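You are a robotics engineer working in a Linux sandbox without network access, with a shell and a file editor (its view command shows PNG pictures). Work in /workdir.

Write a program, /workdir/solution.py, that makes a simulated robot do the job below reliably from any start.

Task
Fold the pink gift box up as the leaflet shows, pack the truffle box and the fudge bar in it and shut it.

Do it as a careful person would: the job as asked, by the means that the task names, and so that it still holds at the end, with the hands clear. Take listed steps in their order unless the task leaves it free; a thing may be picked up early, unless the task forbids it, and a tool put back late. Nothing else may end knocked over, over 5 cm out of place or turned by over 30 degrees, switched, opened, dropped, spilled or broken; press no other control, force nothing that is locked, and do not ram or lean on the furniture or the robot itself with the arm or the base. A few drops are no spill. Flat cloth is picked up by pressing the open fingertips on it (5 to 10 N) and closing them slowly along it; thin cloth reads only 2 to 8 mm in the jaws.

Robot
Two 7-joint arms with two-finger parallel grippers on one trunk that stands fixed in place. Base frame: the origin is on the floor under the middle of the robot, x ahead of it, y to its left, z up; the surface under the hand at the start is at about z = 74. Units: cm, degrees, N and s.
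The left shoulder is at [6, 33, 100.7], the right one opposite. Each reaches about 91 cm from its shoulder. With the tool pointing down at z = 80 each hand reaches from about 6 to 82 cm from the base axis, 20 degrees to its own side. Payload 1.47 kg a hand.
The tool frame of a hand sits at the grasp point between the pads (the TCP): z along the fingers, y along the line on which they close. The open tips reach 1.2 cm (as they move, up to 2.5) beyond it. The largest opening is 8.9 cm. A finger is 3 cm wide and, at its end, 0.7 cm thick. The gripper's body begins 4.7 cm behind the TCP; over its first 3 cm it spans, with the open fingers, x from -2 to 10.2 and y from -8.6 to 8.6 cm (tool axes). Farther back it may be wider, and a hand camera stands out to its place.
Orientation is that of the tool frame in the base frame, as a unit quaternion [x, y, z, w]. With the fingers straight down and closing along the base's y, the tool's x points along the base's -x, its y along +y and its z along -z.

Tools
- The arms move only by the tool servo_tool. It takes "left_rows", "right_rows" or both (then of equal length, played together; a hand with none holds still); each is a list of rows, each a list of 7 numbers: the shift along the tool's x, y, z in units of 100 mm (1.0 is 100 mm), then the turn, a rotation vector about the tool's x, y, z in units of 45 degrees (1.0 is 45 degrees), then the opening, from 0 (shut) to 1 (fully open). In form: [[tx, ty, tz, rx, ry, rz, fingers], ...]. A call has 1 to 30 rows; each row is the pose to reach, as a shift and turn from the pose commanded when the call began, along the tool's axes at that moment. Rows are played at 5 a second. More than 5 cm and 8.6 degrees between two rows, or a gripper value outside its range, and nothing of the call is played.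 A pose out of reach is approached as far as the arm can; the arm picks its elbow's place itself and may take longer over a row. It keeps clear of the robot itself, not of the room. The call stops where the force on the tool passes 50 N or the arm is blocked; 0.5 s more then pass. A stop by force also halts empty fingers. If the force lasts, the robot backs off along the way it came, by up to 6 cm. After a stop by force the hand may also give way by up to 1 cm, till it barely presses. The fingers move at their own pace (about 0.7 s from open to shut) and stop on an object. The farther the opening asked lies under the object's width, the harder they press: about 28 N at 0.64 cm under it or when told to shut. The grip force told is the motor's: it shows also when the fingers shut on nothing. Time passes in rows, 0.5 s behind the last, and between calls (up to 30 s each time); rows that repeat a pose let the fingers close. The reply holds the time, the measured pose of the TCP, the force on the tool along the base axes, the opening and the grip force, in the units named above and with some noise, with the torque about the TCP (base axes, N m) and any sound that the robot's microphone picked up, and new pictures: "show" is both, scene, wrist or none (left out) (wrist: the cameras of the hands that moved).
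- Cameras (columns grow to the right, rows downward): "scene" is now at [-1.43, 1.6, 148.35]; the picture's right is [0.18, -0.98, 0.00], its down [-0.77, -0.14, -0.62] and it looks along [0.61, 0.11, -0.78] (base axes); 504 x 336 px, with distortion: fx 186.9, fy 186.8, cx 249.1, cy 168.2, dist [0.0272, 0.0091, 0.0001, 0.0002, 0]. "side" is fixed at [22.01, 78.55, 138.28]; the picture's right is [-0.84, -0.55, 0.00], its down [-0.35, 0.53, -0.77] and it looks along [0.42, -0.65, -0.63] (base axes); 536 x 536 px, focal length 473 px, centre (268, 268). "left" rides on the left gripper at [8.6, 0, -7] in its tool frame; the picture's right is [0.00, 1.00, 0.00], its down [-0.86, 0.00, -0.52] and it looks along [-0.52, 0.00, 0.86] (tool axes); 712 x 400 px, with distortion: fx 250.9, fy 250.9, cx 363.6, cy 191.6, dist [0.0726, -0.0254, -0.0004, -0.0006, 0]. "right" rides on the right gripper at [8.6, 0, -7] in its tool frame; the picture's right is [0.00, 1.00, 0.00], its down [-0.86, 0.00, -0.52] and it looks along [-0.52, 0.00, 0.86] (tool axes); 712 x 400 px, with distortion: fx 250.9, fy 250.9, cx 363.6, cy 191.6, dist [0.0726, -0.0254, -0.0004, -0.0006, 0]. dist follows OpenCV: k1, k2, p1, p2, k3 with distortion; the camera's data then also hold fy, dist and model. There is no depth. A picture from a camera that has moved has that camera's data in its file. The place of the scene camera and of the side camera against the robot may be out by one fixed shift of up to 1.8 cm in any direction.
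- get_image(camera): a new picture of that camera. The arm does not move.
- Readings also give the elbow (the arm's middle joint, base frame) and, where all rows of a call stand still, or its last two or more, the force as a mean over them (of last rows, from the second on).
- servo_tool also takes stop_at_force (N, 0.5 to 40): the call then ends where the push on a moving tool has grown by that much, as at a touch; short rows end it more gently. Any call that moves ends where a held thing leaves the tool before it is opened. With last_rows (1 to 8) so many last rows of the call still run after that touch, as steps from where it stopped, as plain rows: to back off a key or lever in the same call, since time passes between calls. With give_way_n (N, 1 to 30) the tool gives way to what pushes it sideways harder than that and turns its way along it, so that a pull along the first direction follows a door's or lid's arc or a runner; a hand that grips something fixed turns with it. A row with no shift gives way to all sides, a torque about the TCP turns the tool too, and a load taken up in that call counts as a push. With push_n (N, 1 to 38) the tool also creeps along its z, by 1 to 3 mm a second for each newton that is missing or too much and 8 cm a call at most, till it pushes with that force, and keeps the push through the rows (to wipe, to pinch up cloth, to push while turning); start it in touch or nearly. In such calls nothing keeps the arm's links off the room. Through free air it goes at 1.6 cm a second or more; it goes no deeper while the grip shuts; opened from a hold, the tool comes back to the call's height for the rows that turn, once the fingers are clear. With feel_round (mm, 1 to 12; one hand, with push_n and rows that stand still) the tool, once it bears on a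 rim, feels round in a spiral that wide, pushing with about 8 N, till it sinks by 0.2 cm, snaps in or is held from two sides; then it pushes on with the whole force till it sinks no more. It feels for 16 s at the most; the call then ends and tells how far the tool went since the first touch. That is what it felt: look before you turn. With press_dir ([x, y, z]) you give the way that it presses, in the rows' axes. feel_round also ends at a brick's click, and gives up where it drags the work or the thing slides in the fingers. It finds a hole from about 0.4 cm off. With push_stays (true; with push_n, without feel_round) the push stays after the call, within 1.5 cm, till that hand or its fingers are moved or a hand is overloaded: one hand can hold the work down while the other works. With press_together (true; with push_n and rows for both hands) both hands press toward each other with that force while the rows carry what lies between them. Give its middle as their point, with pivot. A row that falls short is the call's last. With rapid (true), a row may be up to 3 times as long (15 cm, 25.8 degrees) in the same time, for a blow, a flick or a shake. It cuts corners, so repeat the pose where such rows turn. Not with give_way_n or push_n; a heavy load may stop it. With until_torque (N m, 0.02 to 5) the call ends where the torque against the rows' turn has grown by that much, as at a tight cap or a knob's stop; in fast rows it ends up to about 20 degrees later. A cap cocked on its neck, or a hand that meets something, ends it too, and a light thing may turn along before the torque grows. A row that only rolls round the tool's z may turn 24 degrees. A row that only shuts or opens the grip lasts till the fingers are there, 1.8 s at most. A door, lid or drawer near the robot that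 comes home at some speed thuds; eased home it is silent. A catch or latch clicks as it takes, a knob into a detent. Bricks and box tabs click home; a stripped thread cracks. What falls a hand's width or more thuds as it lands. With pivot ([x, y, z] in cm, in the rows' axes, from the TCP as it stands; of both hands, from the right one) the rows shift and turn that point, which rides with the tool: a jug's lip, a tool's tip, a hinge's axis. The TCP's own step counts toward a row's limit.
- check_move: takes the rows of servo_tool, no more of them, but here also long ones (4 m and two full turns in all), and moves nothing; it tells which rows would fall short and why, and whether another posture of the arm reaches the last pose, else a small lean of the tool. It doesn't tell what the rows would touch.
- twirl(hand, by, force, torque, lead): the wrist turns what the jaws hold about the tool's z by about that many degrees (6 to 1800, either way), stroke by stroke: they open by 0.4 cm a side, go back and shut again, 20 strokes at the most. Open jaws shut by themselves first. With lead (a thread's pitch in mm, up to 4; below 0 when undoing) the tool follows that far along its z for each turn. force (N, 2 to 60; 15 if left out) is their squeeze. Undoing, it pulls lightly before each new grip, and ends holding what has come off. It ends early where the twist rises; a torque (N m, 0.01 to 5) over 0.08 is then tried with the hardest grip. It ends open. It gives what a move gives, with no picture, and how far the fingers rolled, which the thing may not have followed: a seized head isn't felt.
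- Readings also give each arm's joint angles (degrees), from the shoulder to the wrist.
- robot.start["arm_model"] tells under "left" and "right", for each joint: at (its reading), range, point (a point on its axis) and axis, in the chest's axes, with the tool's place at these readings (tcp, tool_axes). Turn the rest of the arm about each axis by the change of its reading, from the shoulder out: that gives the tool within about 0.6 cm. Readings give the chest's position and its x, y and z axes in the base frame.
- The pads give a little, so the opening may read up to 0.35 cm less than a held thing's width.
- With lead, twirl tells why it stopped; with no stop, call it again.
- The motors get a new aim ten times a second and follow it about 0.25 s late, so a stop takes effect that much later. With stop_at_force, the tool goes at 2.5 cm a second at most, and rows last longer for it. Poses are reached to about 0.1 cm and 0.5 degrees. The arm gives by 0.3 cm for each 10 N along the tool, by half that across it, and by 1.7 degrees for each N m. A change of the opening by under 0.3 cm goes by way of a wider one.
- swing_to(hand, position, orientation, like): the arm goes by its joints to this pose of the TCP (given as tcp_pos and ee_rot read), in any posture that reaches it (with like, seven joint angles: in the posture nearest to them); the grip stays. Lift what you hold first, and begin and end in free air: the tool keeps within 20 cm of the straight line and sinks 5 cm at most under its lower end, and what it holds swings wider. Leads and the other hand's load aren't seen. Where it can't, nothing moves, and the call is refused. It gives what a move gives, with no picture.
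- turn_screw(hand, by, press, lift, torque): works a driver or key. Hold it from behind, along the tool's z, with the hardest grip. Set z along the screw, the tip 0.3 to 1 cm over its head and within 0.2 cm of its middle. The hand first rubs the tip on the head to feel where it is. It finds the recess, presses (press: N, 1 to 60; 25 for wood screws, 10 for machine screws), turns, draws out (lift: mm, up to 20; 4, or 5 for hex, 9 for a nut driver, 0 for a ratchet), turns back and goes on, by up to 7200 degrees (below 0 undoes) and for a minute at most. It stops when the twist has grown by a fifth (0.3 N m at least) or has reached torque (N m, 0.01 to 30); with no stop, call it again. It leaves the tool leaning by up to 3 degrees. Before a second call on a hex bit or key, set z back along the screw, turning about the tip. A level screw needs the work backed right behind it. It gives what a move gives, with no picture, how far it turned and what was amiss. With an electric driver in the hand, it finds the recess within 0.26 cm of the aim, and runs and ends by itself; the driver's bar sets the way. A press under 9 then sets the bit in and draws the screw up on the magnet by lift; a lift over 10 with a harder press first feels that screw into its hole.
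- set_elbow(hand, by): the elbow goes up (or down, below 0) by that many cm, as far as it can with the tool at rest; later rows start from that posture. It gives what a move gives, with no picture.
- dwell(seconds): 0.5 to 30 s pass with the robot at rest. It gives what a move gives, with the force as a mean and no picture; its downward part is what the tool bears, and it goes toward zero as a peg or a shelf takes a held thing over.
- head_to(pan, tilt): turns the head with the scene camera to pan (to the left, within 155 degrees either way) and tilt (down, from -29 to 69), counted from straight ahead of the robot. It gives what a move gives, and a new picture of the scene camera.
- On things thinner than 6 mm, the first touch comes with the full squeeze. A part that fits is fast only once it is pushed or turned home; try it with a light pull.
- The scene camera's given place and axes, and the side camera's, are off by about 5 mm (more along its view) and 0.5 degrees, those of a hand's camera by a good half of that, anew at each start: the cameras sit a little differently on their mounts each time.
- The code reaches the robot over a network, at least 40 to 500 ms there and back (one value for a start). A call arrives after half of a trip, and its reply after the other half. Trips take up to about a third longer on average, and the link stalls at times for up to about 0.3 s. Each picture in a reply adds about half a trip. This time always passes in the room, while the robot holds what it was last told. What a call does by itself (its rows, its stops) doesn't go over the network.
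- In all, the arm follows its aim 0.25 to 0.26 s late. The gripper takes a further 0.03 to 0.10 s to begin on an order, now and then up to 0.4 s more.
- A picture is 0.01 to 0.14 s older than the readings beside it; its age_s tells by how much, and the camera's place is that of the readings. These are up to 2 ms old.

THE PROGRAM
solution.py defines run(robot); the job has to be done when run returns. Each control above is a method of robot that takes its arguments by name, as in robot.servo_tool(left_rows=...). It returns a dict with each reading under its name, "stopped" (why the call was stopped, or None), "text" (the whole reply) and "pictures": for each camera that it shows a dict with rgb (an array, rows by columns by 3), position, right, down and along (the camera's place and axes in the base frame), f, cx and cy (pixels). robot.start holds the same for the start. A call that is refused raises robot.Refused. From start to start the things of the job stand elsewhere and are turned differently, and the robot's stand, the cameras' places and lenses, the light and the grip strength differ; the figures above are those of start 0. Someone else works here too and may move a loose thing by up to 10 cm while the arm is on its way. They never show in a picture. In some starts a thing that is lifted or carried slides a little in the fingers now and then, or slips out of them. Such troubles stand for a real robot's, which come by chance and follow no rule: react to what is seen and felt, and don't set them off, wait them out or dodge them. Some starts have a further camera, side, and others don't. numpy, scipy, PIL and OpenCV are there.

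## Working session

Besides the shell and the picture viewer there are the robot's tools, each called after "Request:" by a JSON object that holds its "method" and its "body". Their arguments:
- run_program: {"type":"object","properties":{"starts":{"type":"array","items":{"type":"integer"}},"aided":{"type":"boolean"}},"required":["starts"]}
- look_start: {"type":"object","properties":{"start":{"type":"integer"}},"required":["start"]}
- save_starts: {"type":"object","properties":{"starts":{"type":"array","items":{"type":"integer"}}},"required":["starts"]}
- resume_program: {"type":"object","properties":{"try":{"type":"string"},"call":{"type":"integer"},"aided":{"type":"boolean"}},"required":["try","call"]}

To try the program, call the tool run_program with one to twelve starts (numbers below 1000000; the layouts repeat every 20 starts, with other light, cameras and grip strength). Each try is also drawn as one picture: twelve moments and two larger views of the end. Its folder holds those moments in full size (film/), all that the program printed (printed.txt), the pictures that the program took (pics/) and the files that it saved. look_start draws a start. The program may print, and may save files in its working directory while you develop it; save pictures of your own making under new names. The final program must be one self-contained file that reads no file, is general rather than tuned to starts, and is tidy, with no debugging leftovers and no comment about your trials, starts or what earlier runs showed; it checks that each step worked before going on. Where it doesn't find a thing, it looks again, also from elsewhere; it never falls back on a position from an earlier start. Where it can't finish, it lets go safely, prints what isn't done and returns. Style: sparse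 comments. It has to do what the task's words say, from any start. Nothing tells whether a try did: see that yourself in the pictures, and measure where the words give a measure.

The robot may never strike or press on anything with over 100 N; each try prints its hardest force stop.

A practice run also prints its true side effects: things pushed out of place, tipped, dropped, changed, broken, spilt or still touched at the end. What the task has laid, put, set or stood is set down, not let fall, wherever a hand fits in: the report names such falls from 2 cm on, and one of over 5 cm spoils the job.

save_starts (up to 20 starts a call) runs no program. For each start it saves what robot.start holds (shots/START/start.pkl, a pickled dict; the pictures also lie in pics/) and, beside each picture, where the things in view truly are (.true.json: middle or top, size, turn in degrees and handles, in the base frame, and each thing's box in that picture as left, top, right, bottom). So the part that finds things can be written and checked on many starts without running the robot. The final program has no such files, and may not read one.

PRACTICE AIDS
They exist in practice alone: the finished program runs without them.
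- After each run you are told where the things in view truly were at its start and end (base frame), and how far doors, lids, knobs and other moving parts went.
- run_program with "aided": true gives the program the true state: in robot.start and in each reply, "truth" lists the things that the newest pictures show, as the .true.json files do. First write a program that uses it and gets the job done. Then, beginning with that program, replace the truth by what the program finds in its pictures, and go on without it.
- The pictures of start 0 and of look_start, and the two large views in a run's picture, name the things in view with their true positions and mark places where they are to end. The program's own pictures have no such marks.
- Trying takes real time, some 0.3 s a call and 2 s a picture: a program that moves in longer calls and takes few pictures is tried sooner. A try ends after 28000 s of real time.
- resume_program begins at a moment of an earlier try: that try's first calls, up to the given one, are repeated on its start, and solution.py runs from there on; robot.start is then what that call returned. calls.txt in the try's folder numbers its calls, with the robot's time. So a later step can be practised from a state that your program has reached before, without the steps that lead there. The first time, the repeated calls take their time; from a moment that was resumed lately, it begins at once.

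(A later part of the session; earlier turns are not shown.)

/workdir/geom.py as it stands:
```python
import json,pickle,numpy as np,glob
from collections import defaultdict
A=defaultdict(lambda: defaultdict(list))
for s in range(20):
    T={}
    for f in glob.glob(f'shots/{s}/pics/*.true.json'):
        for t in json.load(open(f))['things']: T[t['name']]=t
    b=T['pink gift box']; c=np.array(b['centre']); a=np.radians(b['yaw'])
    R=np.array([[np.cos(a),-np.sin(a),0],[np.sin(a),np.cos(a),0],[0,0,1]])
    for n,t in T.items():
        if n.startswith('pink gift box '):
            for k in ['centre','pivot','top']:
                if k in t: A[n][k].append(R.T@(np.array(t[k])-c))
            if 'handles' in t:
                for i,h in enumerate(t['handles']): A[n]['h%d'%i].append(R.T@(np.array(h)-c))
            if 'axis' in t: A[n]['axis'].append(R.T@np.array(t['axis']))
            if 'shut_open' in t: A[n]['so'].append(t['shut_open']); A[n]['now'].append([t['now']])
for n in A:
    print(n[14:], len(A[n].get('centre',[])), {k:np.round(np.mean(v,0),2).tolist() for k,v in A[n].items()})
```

```bash
cd /workdir/dev; cat base.py kin.py motion.py geom.py
```

```text
import re
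from contextlib import contextmanager, suppress
from functools import partial
from itertools import product
import numpy as np
import cv2
from scipy.spatial.transform import Rotation as Rot

HANDS = ("left", "right")
MAX_OPEN = 8.9
UP = np.array([0.0, 0.0, 1.0])


def unit(v):
    v = np.asarray(v, float)
    return v / np.linalg.norm(v)


def rot(axis, deg):
    return cv2.Rodrigues(unit(axis) * np.radians(deg))[0]


def frame(z, x=None, y=None):
    z = unit(z)
    if x is not None:
        x = unit(np.asarray(x, float) - z * np.dot(x, z))
        return np.column_stack([x, np.cross(z, x), z])
    y = unit(np.asarray(y, float) - z * np.dot(y, z))
    return np.column_stack([np.cross(y, z), y, z])


def angle_between(Ra, Rb):
    return np.degrees(np.linalg.norm(Rot.from_matrix(Ra.T @ Rb).as_rotvec()))


class Camera:
    def __init__(self, pic):
        self.rgb = pic.get("rgb")
        self.pos = np.array(pic["position"], float)
        self.R = np.column_stack([pic["right"], pic["down"], pic["along"]]).astype(float)
        self.K = np.array([[pic["f"], 0, pic["cx"]], [0, pic.get("fy", pic["f"]), pic["cy"]], [0, 0, 1.0]])
        self.dist = np.array(pic.get("dist", np.zeros(5)), float)

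    def project(self, pts):
        q = (np.asarray(pts, float) - self.pos) @ self.R
        depth = q[..., 2]
        x, y = q[..., 0] / np.maximum(depth, 1e-3), q[..., 1] / np.maximum(depth, 1e-3)
        r2 = np.minimum(x * x + y * y, 3.2)
        k1, k2, p1, p2, k3 = self.dist
        g = 1 + r2 * (k1 + r2 * (k2 + r2 * k3))
        xd = x * g + 2 * p1 * x * y + p2 * (r2 + 2 * x * x)
        yd = y * g + p1 * (r2 + 2 * y * y) + 2 * p2 * x * y
        uv = np.stack([self.K[0, 0] * xd + self.K[0, 2], self.K[1, 1] * yd + self.K[1, 2]], -1)
        return np.where(depth[..., None] > 1.0, uv, -1e4)

    def rays(self, uv):
        uv = np.asarray(uv, float).reshape(-1, 1, 2)
        n = cv2.undistortPoints(uv, self.K, self.dist).reshape(-1, 2)
        return np.column_stack([n, np.ones(len(n))]) @ self.R.T

    def on_plane(self, uv, z):
        d = self.rays(uv)
        return self.pos + d * ((z - self.pos[2]) / d[:, 2])[:, None]


POSTURE = np.array([0, 0.3, 1.0, 0, 0.3, 0, 0])


class Chain:
    def __init__(self, start, hand):
        m = start["arm_model"][hand]
        o, C = np.array(start["chest position"], float), np.array(start["chest axes"], float).T
        self.q0 = np.radians(m["at"])
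        self.lo, self.hi = np.radians(m["range"]).T
        self.points = o + np.array(m["point"]) @ C.T
        self.axes = np.array([unit(a) for a in m["axis"]]) @ C.T
        self.tcp = o + C @ np.array(m["tcp"])
        self.tool = Rot.from_matrix(C @ np.array(m["tool_axes"]).T).as_matrix()
        self.shoulder = self.points[0]

    def forward(self, q):
        turns = Rot.from_rotvec(self.axes * (q - self.q0)[:, None]).as_matrix()
        R, t = np.eye(3), np.zeros(3)
        points, axes = np.empty((7, 3)), np.empty((7, 3))
        for i in range(7):
            points[i], axes[i] = R @ self.points[i] + t, R @ self.axes[i]
            R = R @ turns[i]
            t = points[i] - R @ self.points[i]
        p = R @ self.tcp + t
        return p, R @ self.tool, np.vstack([np.cross(axes, p - points).T, axes.T]), points

    def solve(self, pose, q, steps=40):
        q = np.array(q, float)
        mid, half = (self.lo + self.hi) / 2, (self.hi - self.lo) / 2
        scale = np.array([1, 1, 1, 20, 20, 20.0])
        for _ in range(steps):
            p, R, J, _ = self.forward(q)
            err = np.r_[pose.p - p, Rot.from_matrix(pose.R @ R.T).as_rotvec()] * scale
            J = J * scale[:, None]
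            inverse = J.T @ np.linalg.inv(J @ J.T + 0.5 * np.eye(6))
            slope = POSTURE * q + 3 * ((q - mid) / half) ** 9 / half
            step = inverse @ (err * min(1.0, 12 / max(np.linalg.norm(err), 1e-9))) - 0.25 * (slope - np.linalg.pinv(J) @ (J @ slope))
            q = np.clip(q + np.clip(step, -0.4, 0.4), self.lo, self.hi)
        p, R, _, _ = self.forward(q)
        miss = np.linalg.norm(pose.p - p) + angle_between(R, pose.R) / 3
        return q, miss, float(POSTURE @ q ** 2 / 2 + 0.3 * np.sum(((q - mid) / half) ** 10))

    def posture(self, pose):
        d = pose.p - 25 * pose.R[:, 2] - self.shoulder
        first = np.arctan2(d[1], d[0]) * np.sign(self.axes[0][2])
        found = [self.solve(pose, np.r_[first, np.radians([25, 0, 110, 0, 50, roll])]) for roll in (-110, 0, 110)]
        return min(found, key=lambda f: 10 * max(f[1] - 0.1, 0) + f[2])

    def strain(self, points, along):
        """By how much the wrist is too far out or too near the robot, with the tool at these points."""
        wrist = points - 24.7 * along
        d = wrist - self.shoulder
        far = np.hypot(d @ along, np.linalg.norm(np.cross(d, along), axis=-1) - 7.6)
        near = np.minimum(np.linalg.norm(d[:, :2], axis=1), wrist[:, 0] + 2)
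        return np.maximum(0, far - 58) ** 2 / 8 + np.maximum(0, 27 - near) / 2


class Stop(Exception):
    pass


class Pose:
    def __init__(self, p, R, w):
        self.p, self.R, self.w = np.array(p, float), np.array(R, float), float(w)

    def but(self, p=None, R=None, w=None):
        return Pose(self.p if p is None else p, self.R if R is None else R, self.w if w is None else w)

    def moved(self, d):
        return self.but(p=self.p + np.asarray(d, float))

    def back(self, cm):
        return self.moved(-cm * self.R[:, 2])

    def towards(self, other, s):
        turn = Rot.from_matrix(self.R.T @ other.R).as_rotvec()
        return Pose(self.p + s * (other.p - self.p), self.R @ Rot.from_rotvec(s * turn).as_matrix(),
                    self.w + s * (other.w - self.w))


class Arms:
    def __init__(self, robot):
        self.robot, self.last, self.clicks = robot, robot.start, 0
        self.chain = {h: Chain(robot.start, h) for h in HANDS}
        self.aim = {h: self.pose(h) for h in HANDS}

    def pose(self, h):
        r = self.last
        return Pose(r[h + "_tcp_pos"], Rot.from_quat(r[h + "_ee_rot"]).as_matrix(), r[h + "_gripper_width"])

    def width(self, h):
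        return self.last[h + "_gripper_width"]

    def force(self, h):
        return np.array(self.last.get(h + "_mean force", self.last[h + "_wrist_force"]), float)

    def joints(self, h):
        return np.array(self.last[h + "_joint angles"], float)

    def resync(self, h):
        self.aim[h] = self.pose(h).but(w=self.aim[h].w)

    def rows(self, h, poses):
        a = self.aim[h]
        return [[*map(float, a.R.T @ (q.p - a.p) / 10),
                 *map(float, np.degrees(Rot.from_matrix(a.R.T @ q.R).as_rotvec()) / 45),
                 float(np.clip(q.w / MAX_OPEN, 0, 1))] for q in poses]

    def densify(self, paths, cm, deg):
        n = max(len(v) for v in paths.values())
        paths = {h: list(v) + [v[-1]] * (n - len(v)) for h, v in paths.items()}
        out = {h: [] for h in paths}
        prev = {h: self.aim[h] for h in paths}
        for i in range(n):
            parts = max(max(np.linalg.norm(v[i].p - prev[h].p) / cm, angle_between(prev[h].R, v[i].R) / deg)
                        for h, v in paths.items())
            parts = max(1, int(np.ceil(parts - 1e-6)))
            for h, v in paths.items():
                out[h] += [prev[h].towards(v[i], (k + 1) / parts) for k in range(parts)]
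                prev[h] = v[i]
        return out

    def play(self, paths, **options):
        self.last = self.robot.servo_tool(**{h + "_rows": self.rows(h, v) for h, v in paths.items()}, **options)
        self.aim.update({h: v[-1] for h, v in paths.items()})
        self.clicks += str(self.last.get("heard", "")).count("click")

    def go(self, paths, cm=4.5, deg=8.0, carrying=False, **options):
        """Follow the paths; False where the move was stopped or fell short."""
        dense = self.densify({h: [v] if isinstance(v, Pose) else v for h, v in paths.items()}, cm, deg)
        while len(next(iter(dense.values()))):
            n = min(30, len(next(iter(dense.values()))))
            while n > 1 and any(angle_between(self.aim[h].R, q.R) > 150 for h, v in dense.items() for q in v[:n]):
                n -= 1
            self.play({h: v[:n] for h, v in dense.items()}, **options)
            stopped = self.last["stopped"] or ""
            short = [h for h in dense if h + " hand out of reach" in self.last["text"]
                     and np.linalg.norm(self.pose(h).p - self.aim[h].p) + angle_between(self.pose(h).R, self.aim[h].R) / 4 > 1.2]
            for h in dense if stopped else short:
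                self.resync(h)
            row = re.search(r"row (\d+)", stopped)
            if "held thing left" in stopped and row and not carrying:
                n = int(row.group(1))
                dense = self.densify({h: v[n:] or v[-1:] for h, v in dense.items()}, cm, deg)
            elif stopped or short:
                return False
            else:
                dense = {h: v[n:] for h, v in dense.items()}
        return True

    def must(self, paths, **options):
        if not self.go(paths, **options):
            raise Stop(f"the {' or '.join(paths)} hand was held up")

    def swing(self, h, pose):
        goal = dict(hand=h, position=pose.p.tolist(), orientation=Rot.from_matrix(pose.R).as_quat().tolist())
        for wish in (dict(like=np.degrees(self.chain[h].posture(pose)[0]).tolist()), {}):
            with suppress(self.robot.Refused):
                self.last = self.robot.swing_to(**goal, **wish)
                self.aim[h] = pose.but(w=self.aim[h].w)
                if self.last["stopped"]:
                    self.resync(h)
                break
        self.must({h: [pose] * 2})

    def travel(self, h, pose):
        """Through free air: straight where the arm's posture stays much the same, else by its joints."""
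        if not self.awkward(h, pose) and self.go({h: [pose] * 2}, cm=4.8, deg=8.4) and not self.awkward(h, pose, 35):
            return
        self.swing(h, pose)

    def awkward(self, h, pose, most=110):
        return np.abs(np.degrees(self.chain[h].posture(pose)[0]) - self.joints(h)).max() > most


# The blank in its own frame: u along the box, v toward the lid, z up from the table.
CARD = 0.3
HALF_U, HALF_V, WALL = 10.83, 6.65, 6.3
EAR_U, ROLL_U, SIDE_END, TAB_END = 10.49, 17.13, 23.9, 24.1
LID_V, LID_U, TUCK_V, TUCK_END = 12.96, 9.68, 25.88, 31.5
SIGN = {"left": -1, "right": 1}
SWEET = np.array([10.5, 4.4, 1.8])


def make_panels():
    """name: (parent, a point on its crease, the way it points when flat, outline)"""
    def rect(u0, u1, v0, v1):
        return [(u0, v0), (u1, v0), (u1, v1), (u0, v1)]

    def both(half):
        return half + [(-u, v) for u, v in half[::-1]]

    panels = {
        "base": (None, None, None, rect(-HALF_U, HALF_U, -HALF_V, HALF_V)),
        "front": ("base", (0, -HALF_V), (0, -1), both([(EAR_U, -HALF_V), (EAR_U, -LID_V), (1, -LID_V), (0.7, -12.25), (0.05, -11.96)])),
        "back": ("base", (0, HALF_V), (0, 1), rect(-EAR_U, EAR_U, HALF_V, LID_V)),
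        "lid": ("back", (0, LID_V), (0, 1), rect(-LID_U, LID_U, LID_V, TUCK_V)),
        "tuck": ("lid", (0, TUCK_V), (0, 1), both([(9.2, TUCK_V), (9.2, 29.3), (8.9, 30.4), (8.1, 31.2), (7, TUCK_END)])),
    }
    ear = [(EAR_U, 6.85), (16.8, 6.85), (16.8, 11.1), (14.2, 12.5), (EAR_U, 12.7)]
    wing = [(LID_U, 13.05), (11, 13.4), (12.5, 14.8), (14, 17), (15, 18.7), (15, 23.2), (LID_U, 25.1)]
    for side, s in SIGN.items():
        parts = {"outer": ("base", HALF_U, 0, rect(HALF_U, ROLL_U, -6.75, 6.75)),
                 "top": (side + " outer", ROLL_U, 0, rect(ROLL_U, 17.8, -6.35, 6.35)),
                 "inner": (side + " top", 17.8, 0, [(17.8, -6.35), (SIDE_END, -6.1), (SIDE_END, 6.1), (17.8, 6.35)]),
                 "front ear": ("front", EAR_U, -HALF_V, [(u, -v) for u, v in ear]),
                 "back ear": ("back", EAR_U, HALF_V, ear),
                 "wing": ("lid", LID_U, LID_V, wing)}
        for name, (parent, u0, v0, outline) in parts.items():
            panels[side + " " + name] = (parent, (s * u0, v0), (s, 0), [(s * u, v) for u, v in outline])
    return panels


PANELS = make_panels()


def flat(uv, z=CARD / 2):
    uv = np.asarray(uv, float)
    return np.concatenate([uv, np.full(uv.shape[:-1] + (1,), z)], -1)


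class Crease:
    def __init__(self, o, out, inward):
        self.o, self.out, self.inward = o, out, inward
        self.axis = np.cross(out, inward)

    def along(self, deg):
        return self.out * np.cos(np.radians(deg)) + self.inward * np.sin(np.radians(deg))

    def at(self, deg, r):
        return self.o + r * self.along(deg)


class Box:
    def __init__(self, x, y, z, yaw, angles=None):
        self.o, self.yaw, self.R = np.array([x, y, z], float), float(yaw), rot(UP, yaw)
        self.angles = dict(angles or {})

    def __getitem__(self, name):
        return self.angles.get(name, 0.0)

    def at(self, p):
        return self.o + np.asarray(p, float) @ self.R.T

    def local(self, p):
        return (np.asarray(p, float) - self.o) @ self.R

    def folded(self, **angles):
        return Box(*self.o, self.yaw, {**self.angles, **angles})

    def placing(self, name):
        """Rotation and shift that take the flat panel to where it is, in the box's frame."""
        parent, point, out, _ = PANELS[name]
        if parent is None:
            return np.eye(3), np.zeros(3)
        R, t = self.placing(parent)
        turn = rot(np.cross(flat(out, 0), UP), self[name])
        return R @ turn, t + R @ (flat(point) - turn @ flat(point))

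    def crease(self, name, through=None):
        parent, point, out, _ = PANELS[name]
        R, t = self.placing(parent)
        return Crease(R @ flat(point if through is None else through) + t, R @ flat(out, 0), R @ UP)

    def pose(self, local):
        return Pose(self.at(local.p), self.R @ local.R, local.w)


PAD_HALF, PAD_THICK = 1.5, 0.7


def reach(w):
    return float(np.interp(w, [0, 2, 4, 6, 7.5, 8.9], [2.55, 2.53, 2.42, 2.1, 1.75, 1.25]))


def leaning(toward, deg, roll=0.0):
    """Tool pointing down with the hand leaning toward a side, the camera on its upper side."""
    t = unit([toward[0], toward[1], 0])
    return rot(np.cross(UP, t), deg) @ frame(-UP, x=-t) @ rot(UP, roll)


def finger_at(point, R, w=0.0, x=0.0, y=0.0, up=0.0):
    """Pose that puts a point of the fingers, counted from the middle of their ends, at a place."""
    return Pose(np.asarray(point, float) - R @ [x, y, reach(w) - up], R, w)


def finger_corners(w):
    ends = [(x * PAD_HALF, y * (w / 2 + PAD_THICK), 0.0) for x in (-1, 1) for y in (-1, 1)]
    return np.array(ends + [(x * 1.1, y * (w / 2 + 1.35), -1.0) for x in (-1, 1) for y in (-1, 1)])


def hand_shapes(pose):
    """Corners of the pads, of the links behind them and of the gripper's body."""
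    w, wide, shapes = pose.w / 2, np.interp(pose.w, [0, 4.5, 8.9], [5.2, 7.3, 8.7]), [list(product((-3.6, 3.6), (-5.4, 5.4), (-4.7, -16)))]
    for s in (-1, 1):
        shapes.append(list(product((-1.6, 1.6), (s * w, s * (w + 1.4)), (reach(pose.w), -2))))
        shapes.append([(x, s * y, z) for x in (-1.6, 1.6) for y, z in ((w, -1.5), (w + 1.8, -1.5), (wide, -4), (wide, -7), (0, -5))])
    return [pose.p + np.array(shape) @ pose.R.T for shape in shapes]


def touching(point, normal, R, w=0.0):
    """Pose in which the fingers touch a plane at a point, pressing along its normal."""
    corners = finger_corners(w) @ R.T
    lead = corners @ normal
    weight = np.exp((lead - lead.max()) / 0.25)
    contact = weight @ corners / weight.sum()
    return finger_at(np.asarray(point, float) - contact - normal * (lead.max() - contact @ normal), R, w)


def pushing(crease, deg, r, R, w=0.0):
    normal = crease.along(deg + 90)
    return touching(crease.at(deg, r) - normal * CARD / 2, normal, R, w)


def wrapped(deg):
    return (deg + 180) % 360 - 180


def steps(a, b, most=8.0):
    return np.linspace(a, b, int(np.ceil(abs(b - a) / most)) + 1)
```

```bash
cd /workdir/dev; cat eyes.py table.py work.py
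```

```text
NAMES = list(PANELS)
SWEEP = {"front": (0, 100), "back": (0, 95), "ear": (-60, 100), "outer": (0, 95), "top": (0, 90), "inner": (0, 100),
         "lid": (-5, 90), "tuck": (0, 105), "wing": (0, 95)}
MAP_CORNER, MAP_STEP = np.array([-25.0, -14.0]), 0.05


def sweep(name):
    return [{name: angle} for angle in steps(*SWEEP[name.split()[-1]], 5)]


def carried_by(name):
    """The panel and all that hang on it."""
    return [name] + [n for child in NAMES if PANELS[child][0] == name for n in carried_by(child)]


def draw_blank():
    labels = np.full((930, 1000), -1, np.int16)
    for i, name in enumerate(NAMES):
        cv2.fillPoly(labels, [np.round((np.array(PANELS[name][3]) - MAP_CORNER) / MAP_STEP).astype(np.int32)], i)
    return labels


LABELS = draw_blank()
MOVES = {name: np.isin(NAMES, carried_by(name)) for name in NAMES}


def label_at(uv):
    cell = np.clip(np.round((uv - MAP_CORNER) / MAP_STEP), 0, np.array(LABELS.shape[::-1]) - 1).astype(int)
    return LABELS[cell[..., 1], cell[..., 0]]


def sample_outlines():
    rows = []
    for i, name in enumerate(NAMES):
        shape = np.array(PANELS[name][3], float)
        for a, b in zip(shape, np.roll(shape, -1, 0)):
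            n = int(round(np.linalg.norm(b - a) / 0.9))
            rows += [(i, *(a + (b - a) * (k + 0.5) / n), z, *unit(b - a), 0) for k in range(n) for z in (0, CARD)]
    rows = np.array(rows)
    return rows[:, 0].astype(int), rows[:, 1:4], rows[:, 4:]


EDGE_PANEL, EDGE_POINT, EDGE_WAY = sample_outlines()
FACE_POINT = flat([p for p in product(np.arange(-23, 24, 2.3), np.arange(-12, 31, 2.3)) if label_at(np.array(p)) >= 0])
FACE_PANEL = label_at(FACE_POINT[:, :2])


def placed(box):
    R, t = map(np.array, zip(*[box.placing(name) for name in NAMES]))
    return box.R @ R, box.at(t)


def first_hit(R, t, origin, rays):
    """How far each ray goes to the card, and whether it ends on a face rather than a cut edge."""
    o, d = np.einsum("pji,pj->pi", R, origin - t)[:, None], rays @ R
    near = np.where(o[..., 2] > CARD / 2, CARD, 0.0)
    depths = []
    for z in (near, CARD / 2, CARD - near):
        s = (z - o[..., 2]) / np.where(np.abs(d[..., 2]) > 1e-6, d[..., 2], 1e-6)
        hit = label_at(o[..., :2] + s[..., None] * d[..., :2]) == np.arange(len(NAMES))[:, None]
        depths.append(np.where(hit & (s > 0), s, np.inf).min(0))
    depth = np.min(depths, 0)
    return depth, depths[0] < depth + 0.6


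def sample(image, uv, border=0.0):
    flat_uv = np.asarray(uv, np.float32).reshape(-1, 2)
    padded = np.pad(flat_uv, ((0, 1000 - len(flat_uv) % 1000), (0, 0))).reshape(-1, 1000, 2)
    values = cv2.remap(image, padded, None, cv2.INTER_LINEAR, borderValue=border)
    return values.reshape(-1, *image.shape[2:])[:len(flat_uv)].reshape(*np.shape(uv)[:-1], *image.shape[2:])


def between(value, low, high, soft):
    return np.clip(np.minimum(value - low, high - value) / soft + 0.5, 0, 1)


class View(Camera):
    """A picture, with how pink and how wooden each pixel is."""

    def __init__(self, name, picture, mount=np.zeros(6), cast=(0.0, 0.0)):
        super().__init__(picture)
        self.name, self.told = name, (self.pos, self.R)
        self.set_mount(mount)
        self.set_cast(cast)

    def set_cast(self, cast):
        light = np.log(cv2.GaussianBlur(self.rgb.astype(np.float32), (0, 0), 0.7) + 6)
        self.red, self.blue = (light[..., k] - light[..., 1] - float(c) for k, c in zip((0, 2), cast))
        self.bright = light[..., 1]
        self.pink = np.clip(0.5 + (self.red + self.blue - 0.11) / 0.3, 0, 1)
        self.wood = between(self.blue, -0.6, -0.22, 0.1) * between(self.red, 0.14, 0.37, 0.05) * (1 - self.pink)
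        self.evidence = 1.25 * self.pink - 0.75 * self.wood - 0.25

    def set_mount(self, mount):
        pos, R = self.told
        self.pos, self.R = pos + R @ mount[:3], R @ cv2.Rodrigues(mount[3:])[0]

    def cover(self, shapes):
        """The pixels in which these convex shapes lie."""
        mask = np.zeros(self.pink.shape, np.uint8)
        for uv in map(self.project, shapes):
            if uv.min() > -1e4:
                cv2.fillConvexPoly(mask, cv2.convexHull(np.int32(uv)), 1)
        return mask > 0

    def overlook(self, shapes):
        """Take nothing for wood where these shapes may be in front."""
        mask = self.cover(shapes)
        self.wood[mask], self.evidence[mask] = 0, np.maximum(self.evidence[mask], 0)

    def inside(self, uv, margin=3):
        return ((uv > margin) & (uv < np.array(self.rgb.shape[1::-1]) - 1 - margin)).all(-1)


def find_edges(view, R, t, span, panels=None):
    """Where the card should end in the picture, and how far from there it does (pixels along the normal)."""
    keep = np.ones(len(EDGE_PANEL), bool) if panels is None else panels[EDGE_PANEL]
    panel = EDGE_PANEL[keep]
    points = np.einsum("nij,nj->ni", R[panel], EDGE_POINT[keep]) + t[panel]
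    ways = np.einsum("nij,nj->ni", R[panel], EDGE_WAY[keep])
    far = np.linalg.norm(points - view.pos, axis=1)
    rays = (points - view.pos) / far[:, None]
    across = np.cross(rays, ways)
    length = np.linalg.norm(across, axis=1)
    across /= length[:, None] + 1e-9
    uv, pixel = view.project(points), 1 / view.K[0, 0]
    (depth_a, pink_a), (depth_b, pink_b) = [first_hit(R, t, view.pos, rays + s * 0.6 * pixel * across) for s in (-1, 1)]
    use = (pink_a != pink_b) & (np.minimum(depth_a, depth_b) > far - 1.0) & (length > 0.3) & view.inside(uv, 5)
    across *= np.where(pink_a, 1, -1)[:, None]
    panel, points, far, across, uv = panel[use], points[use], far[use], across[use], uv[use]
    step = view.project(points + (far * pixel)[:, None] * across) - uv
    offsets = np.arange(-span - 1.5, span + 1.6, 0.5)
    profile = sample(view.pink, uv[:, None] + offsets[:, None] * step[:, None], np.nan)
    drop = np.nan_to_num(profile[:, :-4] - profile[:, 4:])
    offsets = offsets[2:-2]
    best = 1 + (drop * np.exp(-0.5 * (offsets / span) ** 2))[:, 1:-1].argmax(1)
    left, peak, right = (drop[np.arange(len(best)), best + k] for k in (-1, 0, 1))
    found = offsets[best] + 0.5 * np.clip((right - left) / np.maximum(2 * (2 * peak - left - right), 1e-3), -1, 1)
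    return panel, points, across / (far * pixel)[:, None], found, np.clip((peak - 0.2) / 0.4, 0, 1)


def fit(views, box, free, mounts=None, spans=(12, 9, 6, 4, 3, 2, 2)):
    """Move the box and the free creases (name: doubt in degrees) until the outlines meet the pictures.

    With mounts, also find how the cameras sit."""
    cameras = list(mounts or ())
    doubt = np.array([3, 3, 1e-4, 5, *free.values()]
                     + [d for name in cameras for d in [0.3 if name in HANDS else 1.5] * 3 + [0.008] * 3], float)
    x = np.r_[box.o, box.yaw, [box.angles.get(name, 0.0) for name in free], [m for name in cameras for m in mounts[name]]]
    prior = np.r_[x[:4 + len(free)], np.zeros(6 * len(cameras))]
    for span in spans:
        R, t = placed(box)
        H, g = np.diag(doubt ** -2), (prior - x) / doubt ** 2
        for view in views:
            panel, points, normal, found, sure = find_edges(view, R, t, span)
            J = np.zeros((len(found), len(x)))
            J[:, :3], J[:, 3] = normal, np.radians(np.cross(points - box.o, normal)[:, 2])
            for k, name in enumerate(free):
                crease = box.crease(name)
                J[:, 4 + k] = MOVES[name][panel] * np.radians(np.cross(points - box.at(crease.o), normal) @ box.R @ crease.axis)
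            if view.name in cameras:
                k = 4 + len(free) + 6 * cameras.index(view.name)
                J[:, k:k + 3], J[:, k + 3:k + 6] = -normal @ view.R, -np.cross(points - view.pos, normal) @ view.R
            weight = sure / (1 + (found / (0.35 * span)) ** 2) / 2
            H, g = H + (J.T * weight) @ J, g + (J.T * weight) @ found
        x = x + np.linalg.solve(H, g)
        box = Box(*x[:4], {**box.angles, **dict(zip(free, x[4:]))})
        for k, name in enumerate(cameras):
            mounts[name] = x[4 + len(free) + 6 * k:][:6]
        for view in views:
            if view.name in cameras:
                view.set_mount(mounts[view.name])
    return box


def support(views, box, name="base"):
    """How many points of the outline of a panel and of those it carries are seen in place, and how many should be."""
    R, t = placed(box)
    edges = [find_edges(view, R, t, 2.5, MOVES[name]) for view in views]
    return sum((sure * (np.abs(found) < 1.8)).sum() for *_, found, sure in edges), sum(len(e[0]) for e in edges)


def search(views, box, reach_cm, reach_deg, step):
    """The place near by at which the box covers the most pink."""
    R, t = placed(box)
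    points = np.einsum("nij,nj->ni", R[FACE_PANEL], FACE_POINT) + t[FACE_PANEL] - box.o
    shifts = np.arange(-reach_cm, reach_cm + 0.1, step)
    places = box.o + flat(list(product(shifts, shifts)), 0)
    turns = np.arange(-reach_deg, reach_deg + 0.1, 3 * step)
    score = np.array([sum(sample(v.evidence, v.project(places[:, None] + points @ rot(UP, turn).T)).mean(1) for v in views) for turn in turns])
    i, j = np.unravel_index(score.argmax(), score.shape)
    return Box(*places[j], box.yaw + turns[i], box.angles)


class Judge:
    """Scores guesses about the box by the pink and the wood that they cover, and by the outlines found."""

    def __init__(self, views, box):
        self.views, self.grids = views, []
        for view in views:
            uv = np.stack(np.meshgrid(*[np.arange(3.0, n, 6) for n in view.rgb.shape[1::-1]]), -1).reshape(-1, 2)
            rays = view.rays(uv)
            near = np.linalg.norm(np.cross(rays, box.at([0, 6, 3]) - view.pos), axis=1) / np.linalg.norm(rays, axis=1) < 29
            self.grids.append((view.pos, rays[near], *(sample(image, uv[near]) for image in (view.evidence, view.pink, view.wood))))

    def covered(self, box):
        R, t = placed(box)
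        hits = [np.isfinite(first_hit(R, t, origin, rays)[0]) for origin, rays, *_ in self.grids]
        return np.sum([[values[hit].sum() for values in grid[2:]] for hit, grid in zip(hits, self.grids)], 0)

    def score(self, box, name="base"):
        seen, expected = support(self.views, box, name)
        return self.covered(box)[0] + 1.5 * seen - 0.5 * expected

    def trusts(self, box):
        _, pink, wood = self.covered(box)
        seen, expected = support(self.views, box)
        return wood < 0.04 * pink and seen > max(40, 0.25 * expected)

    def scan(self, box, guesses):
        """The best of these guesses about some creases, with a slight liking for the angles expected."""
        def worth(guess):
            return self.score(box.folded(**guess), next(iter(guess))) - 0.05 * sum(abs(a - box[name]) for name, a in guess.items())

        return box.folded(**max([{name: box[name] for name in guesses[0]}, *guesses], key=worth))


CARD_TONE = (0.34, 0.0)
GRID = np.stack(np.meshgrid(np.arange(0.0, 120), np.arange(-70.0, 110), indexing="ij"), -1)


def disc(size):
    return cv2.getStructuringElement(cv2.MORPH_ELLIPSE, (size, size))


def find_box(views, like):
    """The box, wherever the most pink lies on the table."""
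    cells = flat(GRID, like.o[2])
    pink = np.sum([sample(view.evidence, view.project(cells)) for view in views], 0)
    x, y = GRID[np.unravel_index(cv2.GaussianBlur(np.maximum(pink, 0), (0, 0), 10).argmax(), pink.shape)]
    rough = search(views, Box(x, y, like.o[2], 0, like.angles), 18, 180, 3)
    return fit(views, search(views, rough, 4, 12, 1), {})


def colour_cast(views, blank):
    """How far the card's colour in these pictures is from its own."""
    tones = np.concatenate([sample(np.dstack([v.red, v.blue, v.pink]), v.project(blank.at(FACE_POINT))) for v in views])
    tones = tones[tones[:, 2] > 0.6, :2]
    return np.median(tones, 0) - CARD_TONE if len(tones) > 30 else np.zeros(2)


def distances(free):
    free = np.uint8(free)
    return cv2.distanceTransform(free, cv2.DIST_L2, 5) - cv2.distanceTransform(1 - free, cv2.DIST_L2, 5)


def outline(box):
    R, t = placed(box)
    return box.local(np.einsum("nij,nj->ni", R[EDGE_PANEL], EDGE_POINT) + t[EDGE_PANEL])[::4]


class Stage:
    """What some of the work asks of the box's place: poses of the hands, and points that must be on the table."""

    def __init__(self, liked, turns, shape, poses, footing):
        self.liked, self.turns, self.poses, self.footing = liked, turns, poses, flat(footing)
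        self.rim = outline(shape)


class Table:
    """The near edge, and how far each place is from anything that is not bare wood."""

    def __init__(self, views, blank, chains):
        self.z, self.chains = blank.o[2], chains
        cells = flat(GRID, self.z)
        steep = [np.linalg.norm(cells - view.pos, axis=-1) < 2.2 * (view.pos[2] - self.z) for view in views]
        bare = np.max([sample(view.wood, view.project(cells)) * near for view, near in zip(views, steep)], 0) > 0.5
        under = cv2.dilate(np.uint8(label_at(blank.local(cells)[..., :2]) >= 0), disc(3))
        bare = cv2.morphologyEx(np.uint8(bare) | under, cv2.MORPH_CLOSE, disc(3))
        parts = cv2.connectedComponents(cv2.morphologyEx(bare, cv2.MORPH_OPEN, disc(9)))[1]
        self.free = parts == np.bincount(parts[under > 0]).argmax()
        self.edge = float(np.median(self.free.argmax(0)[self.free.any(0)])) + 1
        outline = cv2.convexHull(cv2.findNonZero(np.uint8(self.free)))
        self.top = cv2.fillPoly(np.zeros(self.free.shape, np.float32), [outline], 1) * (GRID[..., 0] < self.edge + 52)
        # Only the leaflet, at the back of the table, stands higher than the sweets on their slab.
        self.low, self.high = (distances(self.free | (GRID[..., 0] < self.edge + depth)) for depth in (3, 48))

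    def holds(self, points):
        return sample(self.top, (points[..., :2] - GRID[0, 0])[..., ::-1])

    def room(self, points):
        cells = (points[..., :2] - GRID[0, 0])[..., ::-1]
        return np.where(points[..., 2] < self.z + 6, sample(self.low, cells, -9.0), sample(self.high, cells, -9.0)).min(-1)

    def cost(self, stage, spots, yaw):
        def at(points):
            return spots[:, None] + np.asarray(points) @ rot(UP, yaw).T

        lack = 2 * np.maximum(0, 2.5 - self.room(at(stage.rim)))
        lack += 4 * np.maximum(0, self.edge + 2 - at(stage.footing)[..., 0].min(1))
        for hand, q in stage.poses:
            z = q.R[:, 2]
            fingers = at([q.p + 2 * z + s * (q.w / 2 + 1) * q.R[:, 1] for s in (-1, 1)])
            lack += np.maximum(0, 3.5 - self.room(fingers)) + np.maximum(0, 9 - self.room(at([q.p - 12 * z, q.p - 25 * z]))) / 2
            lack += self.chains[hand].strain(at([q.p])[:, 0], rot(UP, yaw) @ z)
        return lack + 0.05 * np.linalg.norm(spots[:, :2] - stage.liked[:2], axis=1) + 0.04 * abs(wrapped(yaw - stage.liked[2]))

    def best_place(self, stage, box):
        """The best place for the work, and how much worse the box stands now."""
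        spots = flat(list(product(np.arange(34.0, 72), np.arange(0.0, 48))), self.z)
        costs = np.array([self.cost(stage, spots, yaw) for yaw in stage.turns])
        i, j = np.unravel_index(costs.argmin(), costs.shape)
        askew = max(0, min(abs(wrapped(box.yaw - yaw)) for yaw in stage.turns) - 7)
        return Box(*spots[j], stage.turns[i], box.angles), self.cost(stage, box.o[None], box.yaw)[0] + askew - costs.min()


JOINT_GIVE = np.array([3e-6, 2e-5, 8e-6, 8e-6, 5e-5, 3e-5, 5e-5])
OTHER = {"left": "right", "right": "left"}
MIDDLE = np.array([0.0, 5.5, 0.0])
TABLE_HEIGHT = 74.0


class Job:
    """The arms, the cameras and what is known of the box. Poses given to its methods are in the box's frame."""

    def __init__(self, robot):
        self.robot, self.arms = robot, Arms(robot)
        self.mounts = {name: np.zeros(6) for name in (*HANDS, "scene")}
        self.casts = {name: np.zeros(2) for name in self.mounts}
        self.box, self.table, self.settled, self.packed = None, None, set(), {}

    def view(self, name):
        view = View(name, self.robot.get_image(camera=name)["pictures"][name], self.mounts[name], self.casts[name])
        view.overlook([shape for hand in HANDS for shape in hand_shapes(self.arms.pose(hand))]
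                      + [self.box.at(list(product((u - 2.6, u + 2.6), (-6, 6), (CARD, CARD + SWEET[2])))) for u in self.packed.values()])
        return view

    def refit(self, views, box):
        return fit(views, box, {name: 4.0 for name in box.angles if name not in self.settled})

    def read(self, views, box, changed, shapes):
        judge = Judge(views, box)
        box = scanned = self.refit(views, box.folded(**changed))
        for guesses in (*shapes, *map(sweep, changed)):
            scanned = judge.scan(scanned, guesses)
        if scanned.angles != box.angles:
            box = max(box, self.refit(views, scanned), key=judge.score)
        return box, judge.trusts(box)

    def see(self, changed={}, *shapes, cameras=HANDS, reach=(12, 24)):
        """Find the box anew, with the creases that were changed and the other shapes it may have; returns how far it had moved."""
        old, views = self.box, [self.view(name) for name in cameras]
        box, sure = self.read(views, old, changed, shapes)
        if not sure:
            views += [self.view(name) for name in self.mounts if name not in cameras]
            judge = Judge(views, old)
            found = self.read(views, search(views, old.folded(**changed), *reach, 1.5), changed, shapes)[0]
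            box = max(box, found, key=judge.score)
            if not judge.trusts(box):
                box = max(box, self.read(views, find_box(views, box), changed, shapes)[0], key=judge.score)
                if support(views, box)[0] < 60:
                    raise Stop("the box is not to be seen")
        self.box = box
        return np.linalg.norm(box.o - old.o) + abs(wrapped(box.yaw - old.yaw)) / 4

    def move(self, hand, path, **options):
        self.move_both({hand: [path] if isinstance(path, Pose) else path}, **options)

    def move_both(self, paths, **options):
        self.arms.must({hand: [self.box.pose(q) for q in path] for hand, path in paths.items()}, **options)

    def here(self, hand):
        aim = self.arms.aim[hand]
        return Pose(self.box.local(aim.p), self.box.R.T @ aim.R, aim.w)

    def hover(self, hand, pose, back=6.0, up=5.0):
        self.move(hand, [pose.back(back).moved(up * UP)] * 2, cm=4.8, deg=8.4)

    def approach(self, aim, back=6.0, up=5.0):
        """Hover short of the poses that aim gives for the box, until the box is seen to stay where it is."""
        for _ in range(3):
            for hand, pose in aim(self.box).items():
                self.hover(hand, pose, back, up)
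            if self.see() < 1.5:
                return aim(self.box)
        raise Stop("the box does not stay in its place")

    def lookout(self, hand):
        """A pose on the hand's own side, clear of the box, from which its camera sees the box."""
        side = -SIGN[hand]
        x, y, z = self.box.o
        return Pose([np.clip(x - 4, 36, 52), y + 26 * side, z + 22], leaning([0, side], 55), MAX_OPEN)

    def park(self, hand, back=6.0, up=5.0):
        q, goal = self.arms.aim[hand].back(back), self.lookout(hand)
        end = goal if angle_between(q.R, goal.R) < 68 else goal.but(R=q.R)
        self.arms.go({hand: [q, q.moved(up * UP), end, end]}, cm=4.8, deg=8.4)
        if np.linalg.norm(self.arms.aim[hand].p - goal.p) > 12:
            raise Stop(f"the {hand} hand could not be drawn back")
        if angle_between(self.arms.aim[hand].R, goal.R) > 1 or self.arms.awkward(hand, goal, 35):
            self.arms.swing(hand, goal)

    def park_both(self):
        for hand in HANDS:
            if np.linalg.norm(self.arms.aim[hand].p - self.lookout(hand).p) > 3:
                self.park(hand)

    def give(self, hand):
        jacobian = self.arms.chain[hand].forward(np.radians(self.arms.joints(hand)))[2][:3]
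        return (jacobian * JOINT_GIVE) @ jacobian.T

    def press(self, hands, force):
        """Bear straight down, making up for the way the arms give."""
        arms, felt = self.arms, {h: np.zeros(3) for h in hands}
        for _ in range(4):
            arms.must({h: [arms.aim[h].moved(-0.85 * self.give(h) @ (force * UP - felt[h]))] * 5 for h in hands})
            felt = {h: arms.force(h) for h in hands}
            if all(abs(f[2] - force) < 0.15 * force + 0.5 and np.linalg.norm(f[:2]) < 0.1 * force + 0.7 for f in felt.values()):
                break

    @contextmanager
    def holding_down(self, hand, pose, force=18.0):
        self.move(hand, [pose.moved([0, 0, 1.5]), pose.moved([0, 0, 0.4]), pose, pose])
        rest = self.arms.aim[hand]
        self.press([hand], force)
        yield
        self.arms.must({hand: [rest, rest, rest.moved(0.5 * UP), rest.moved(2 * UP)]})


def survey(job):
    """Find the blank, learn from it how the cameras sit, and map the table."""
    arms = job.arms
    views = [View(name, picture) for name, picture in job.robot.start["pictures"].items() if name in job.mounts]
    job.box = find_box(views, Box(0, 0, TABLE_HEIGHT, 0))
    for k, (dx, dy, height, turn, lean) in enumerate(((-6, 15, 18, 125, 0), (-4, 26, 21, 70, 50), (0, 15, 16, 20, 20))):
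        poses = {}
        for hand in HANDS:
            side, shoulder = -SIGN[hand], arms.chain[hand].shoulder * [1, 1, 0]
            out = (job.box.at(MIDDLE) + [dx, side * dy, 0] - shoulder) * [1, 1, 0]
            p = shoulder + unit(out) * np.clip(np.linalg.norm(out), 38, 60) + (TABLE_HEIGHT + height) * UP
            poses[hand] = Pose(p, leaning(-rot(UP, -side * turn) @ out, lean), MAX_OPEN)
            if k == 0:
                arms.swing(hand, poses[hand])
        if k > 0:
            arms.go({hand: [pose] * 4 for hand, pose in poses.items()}, cm=4.8, deg=8.4)
        views += [job.view(name) for name in (job.mounts if k == 1 else HANDS)]
    job.box = find_box(views, job.box)
    for name in job.mounts:
        own = [view for view in views if view.name == name]
        job.casts[name] = colour_cast(own, job.box)
        for view in own:
            view.set_cast(job.casts[name])
    job.box = fit(views, job.box, {}, job.mounts, (9, 6, 4, 3, 2, 2, 2, 2))
    if not Judge(views, job.box).trusts(job.box):
        raise Stop("the flat box was not found")
    job.table = Table(views, job.box, arms.chain)
```

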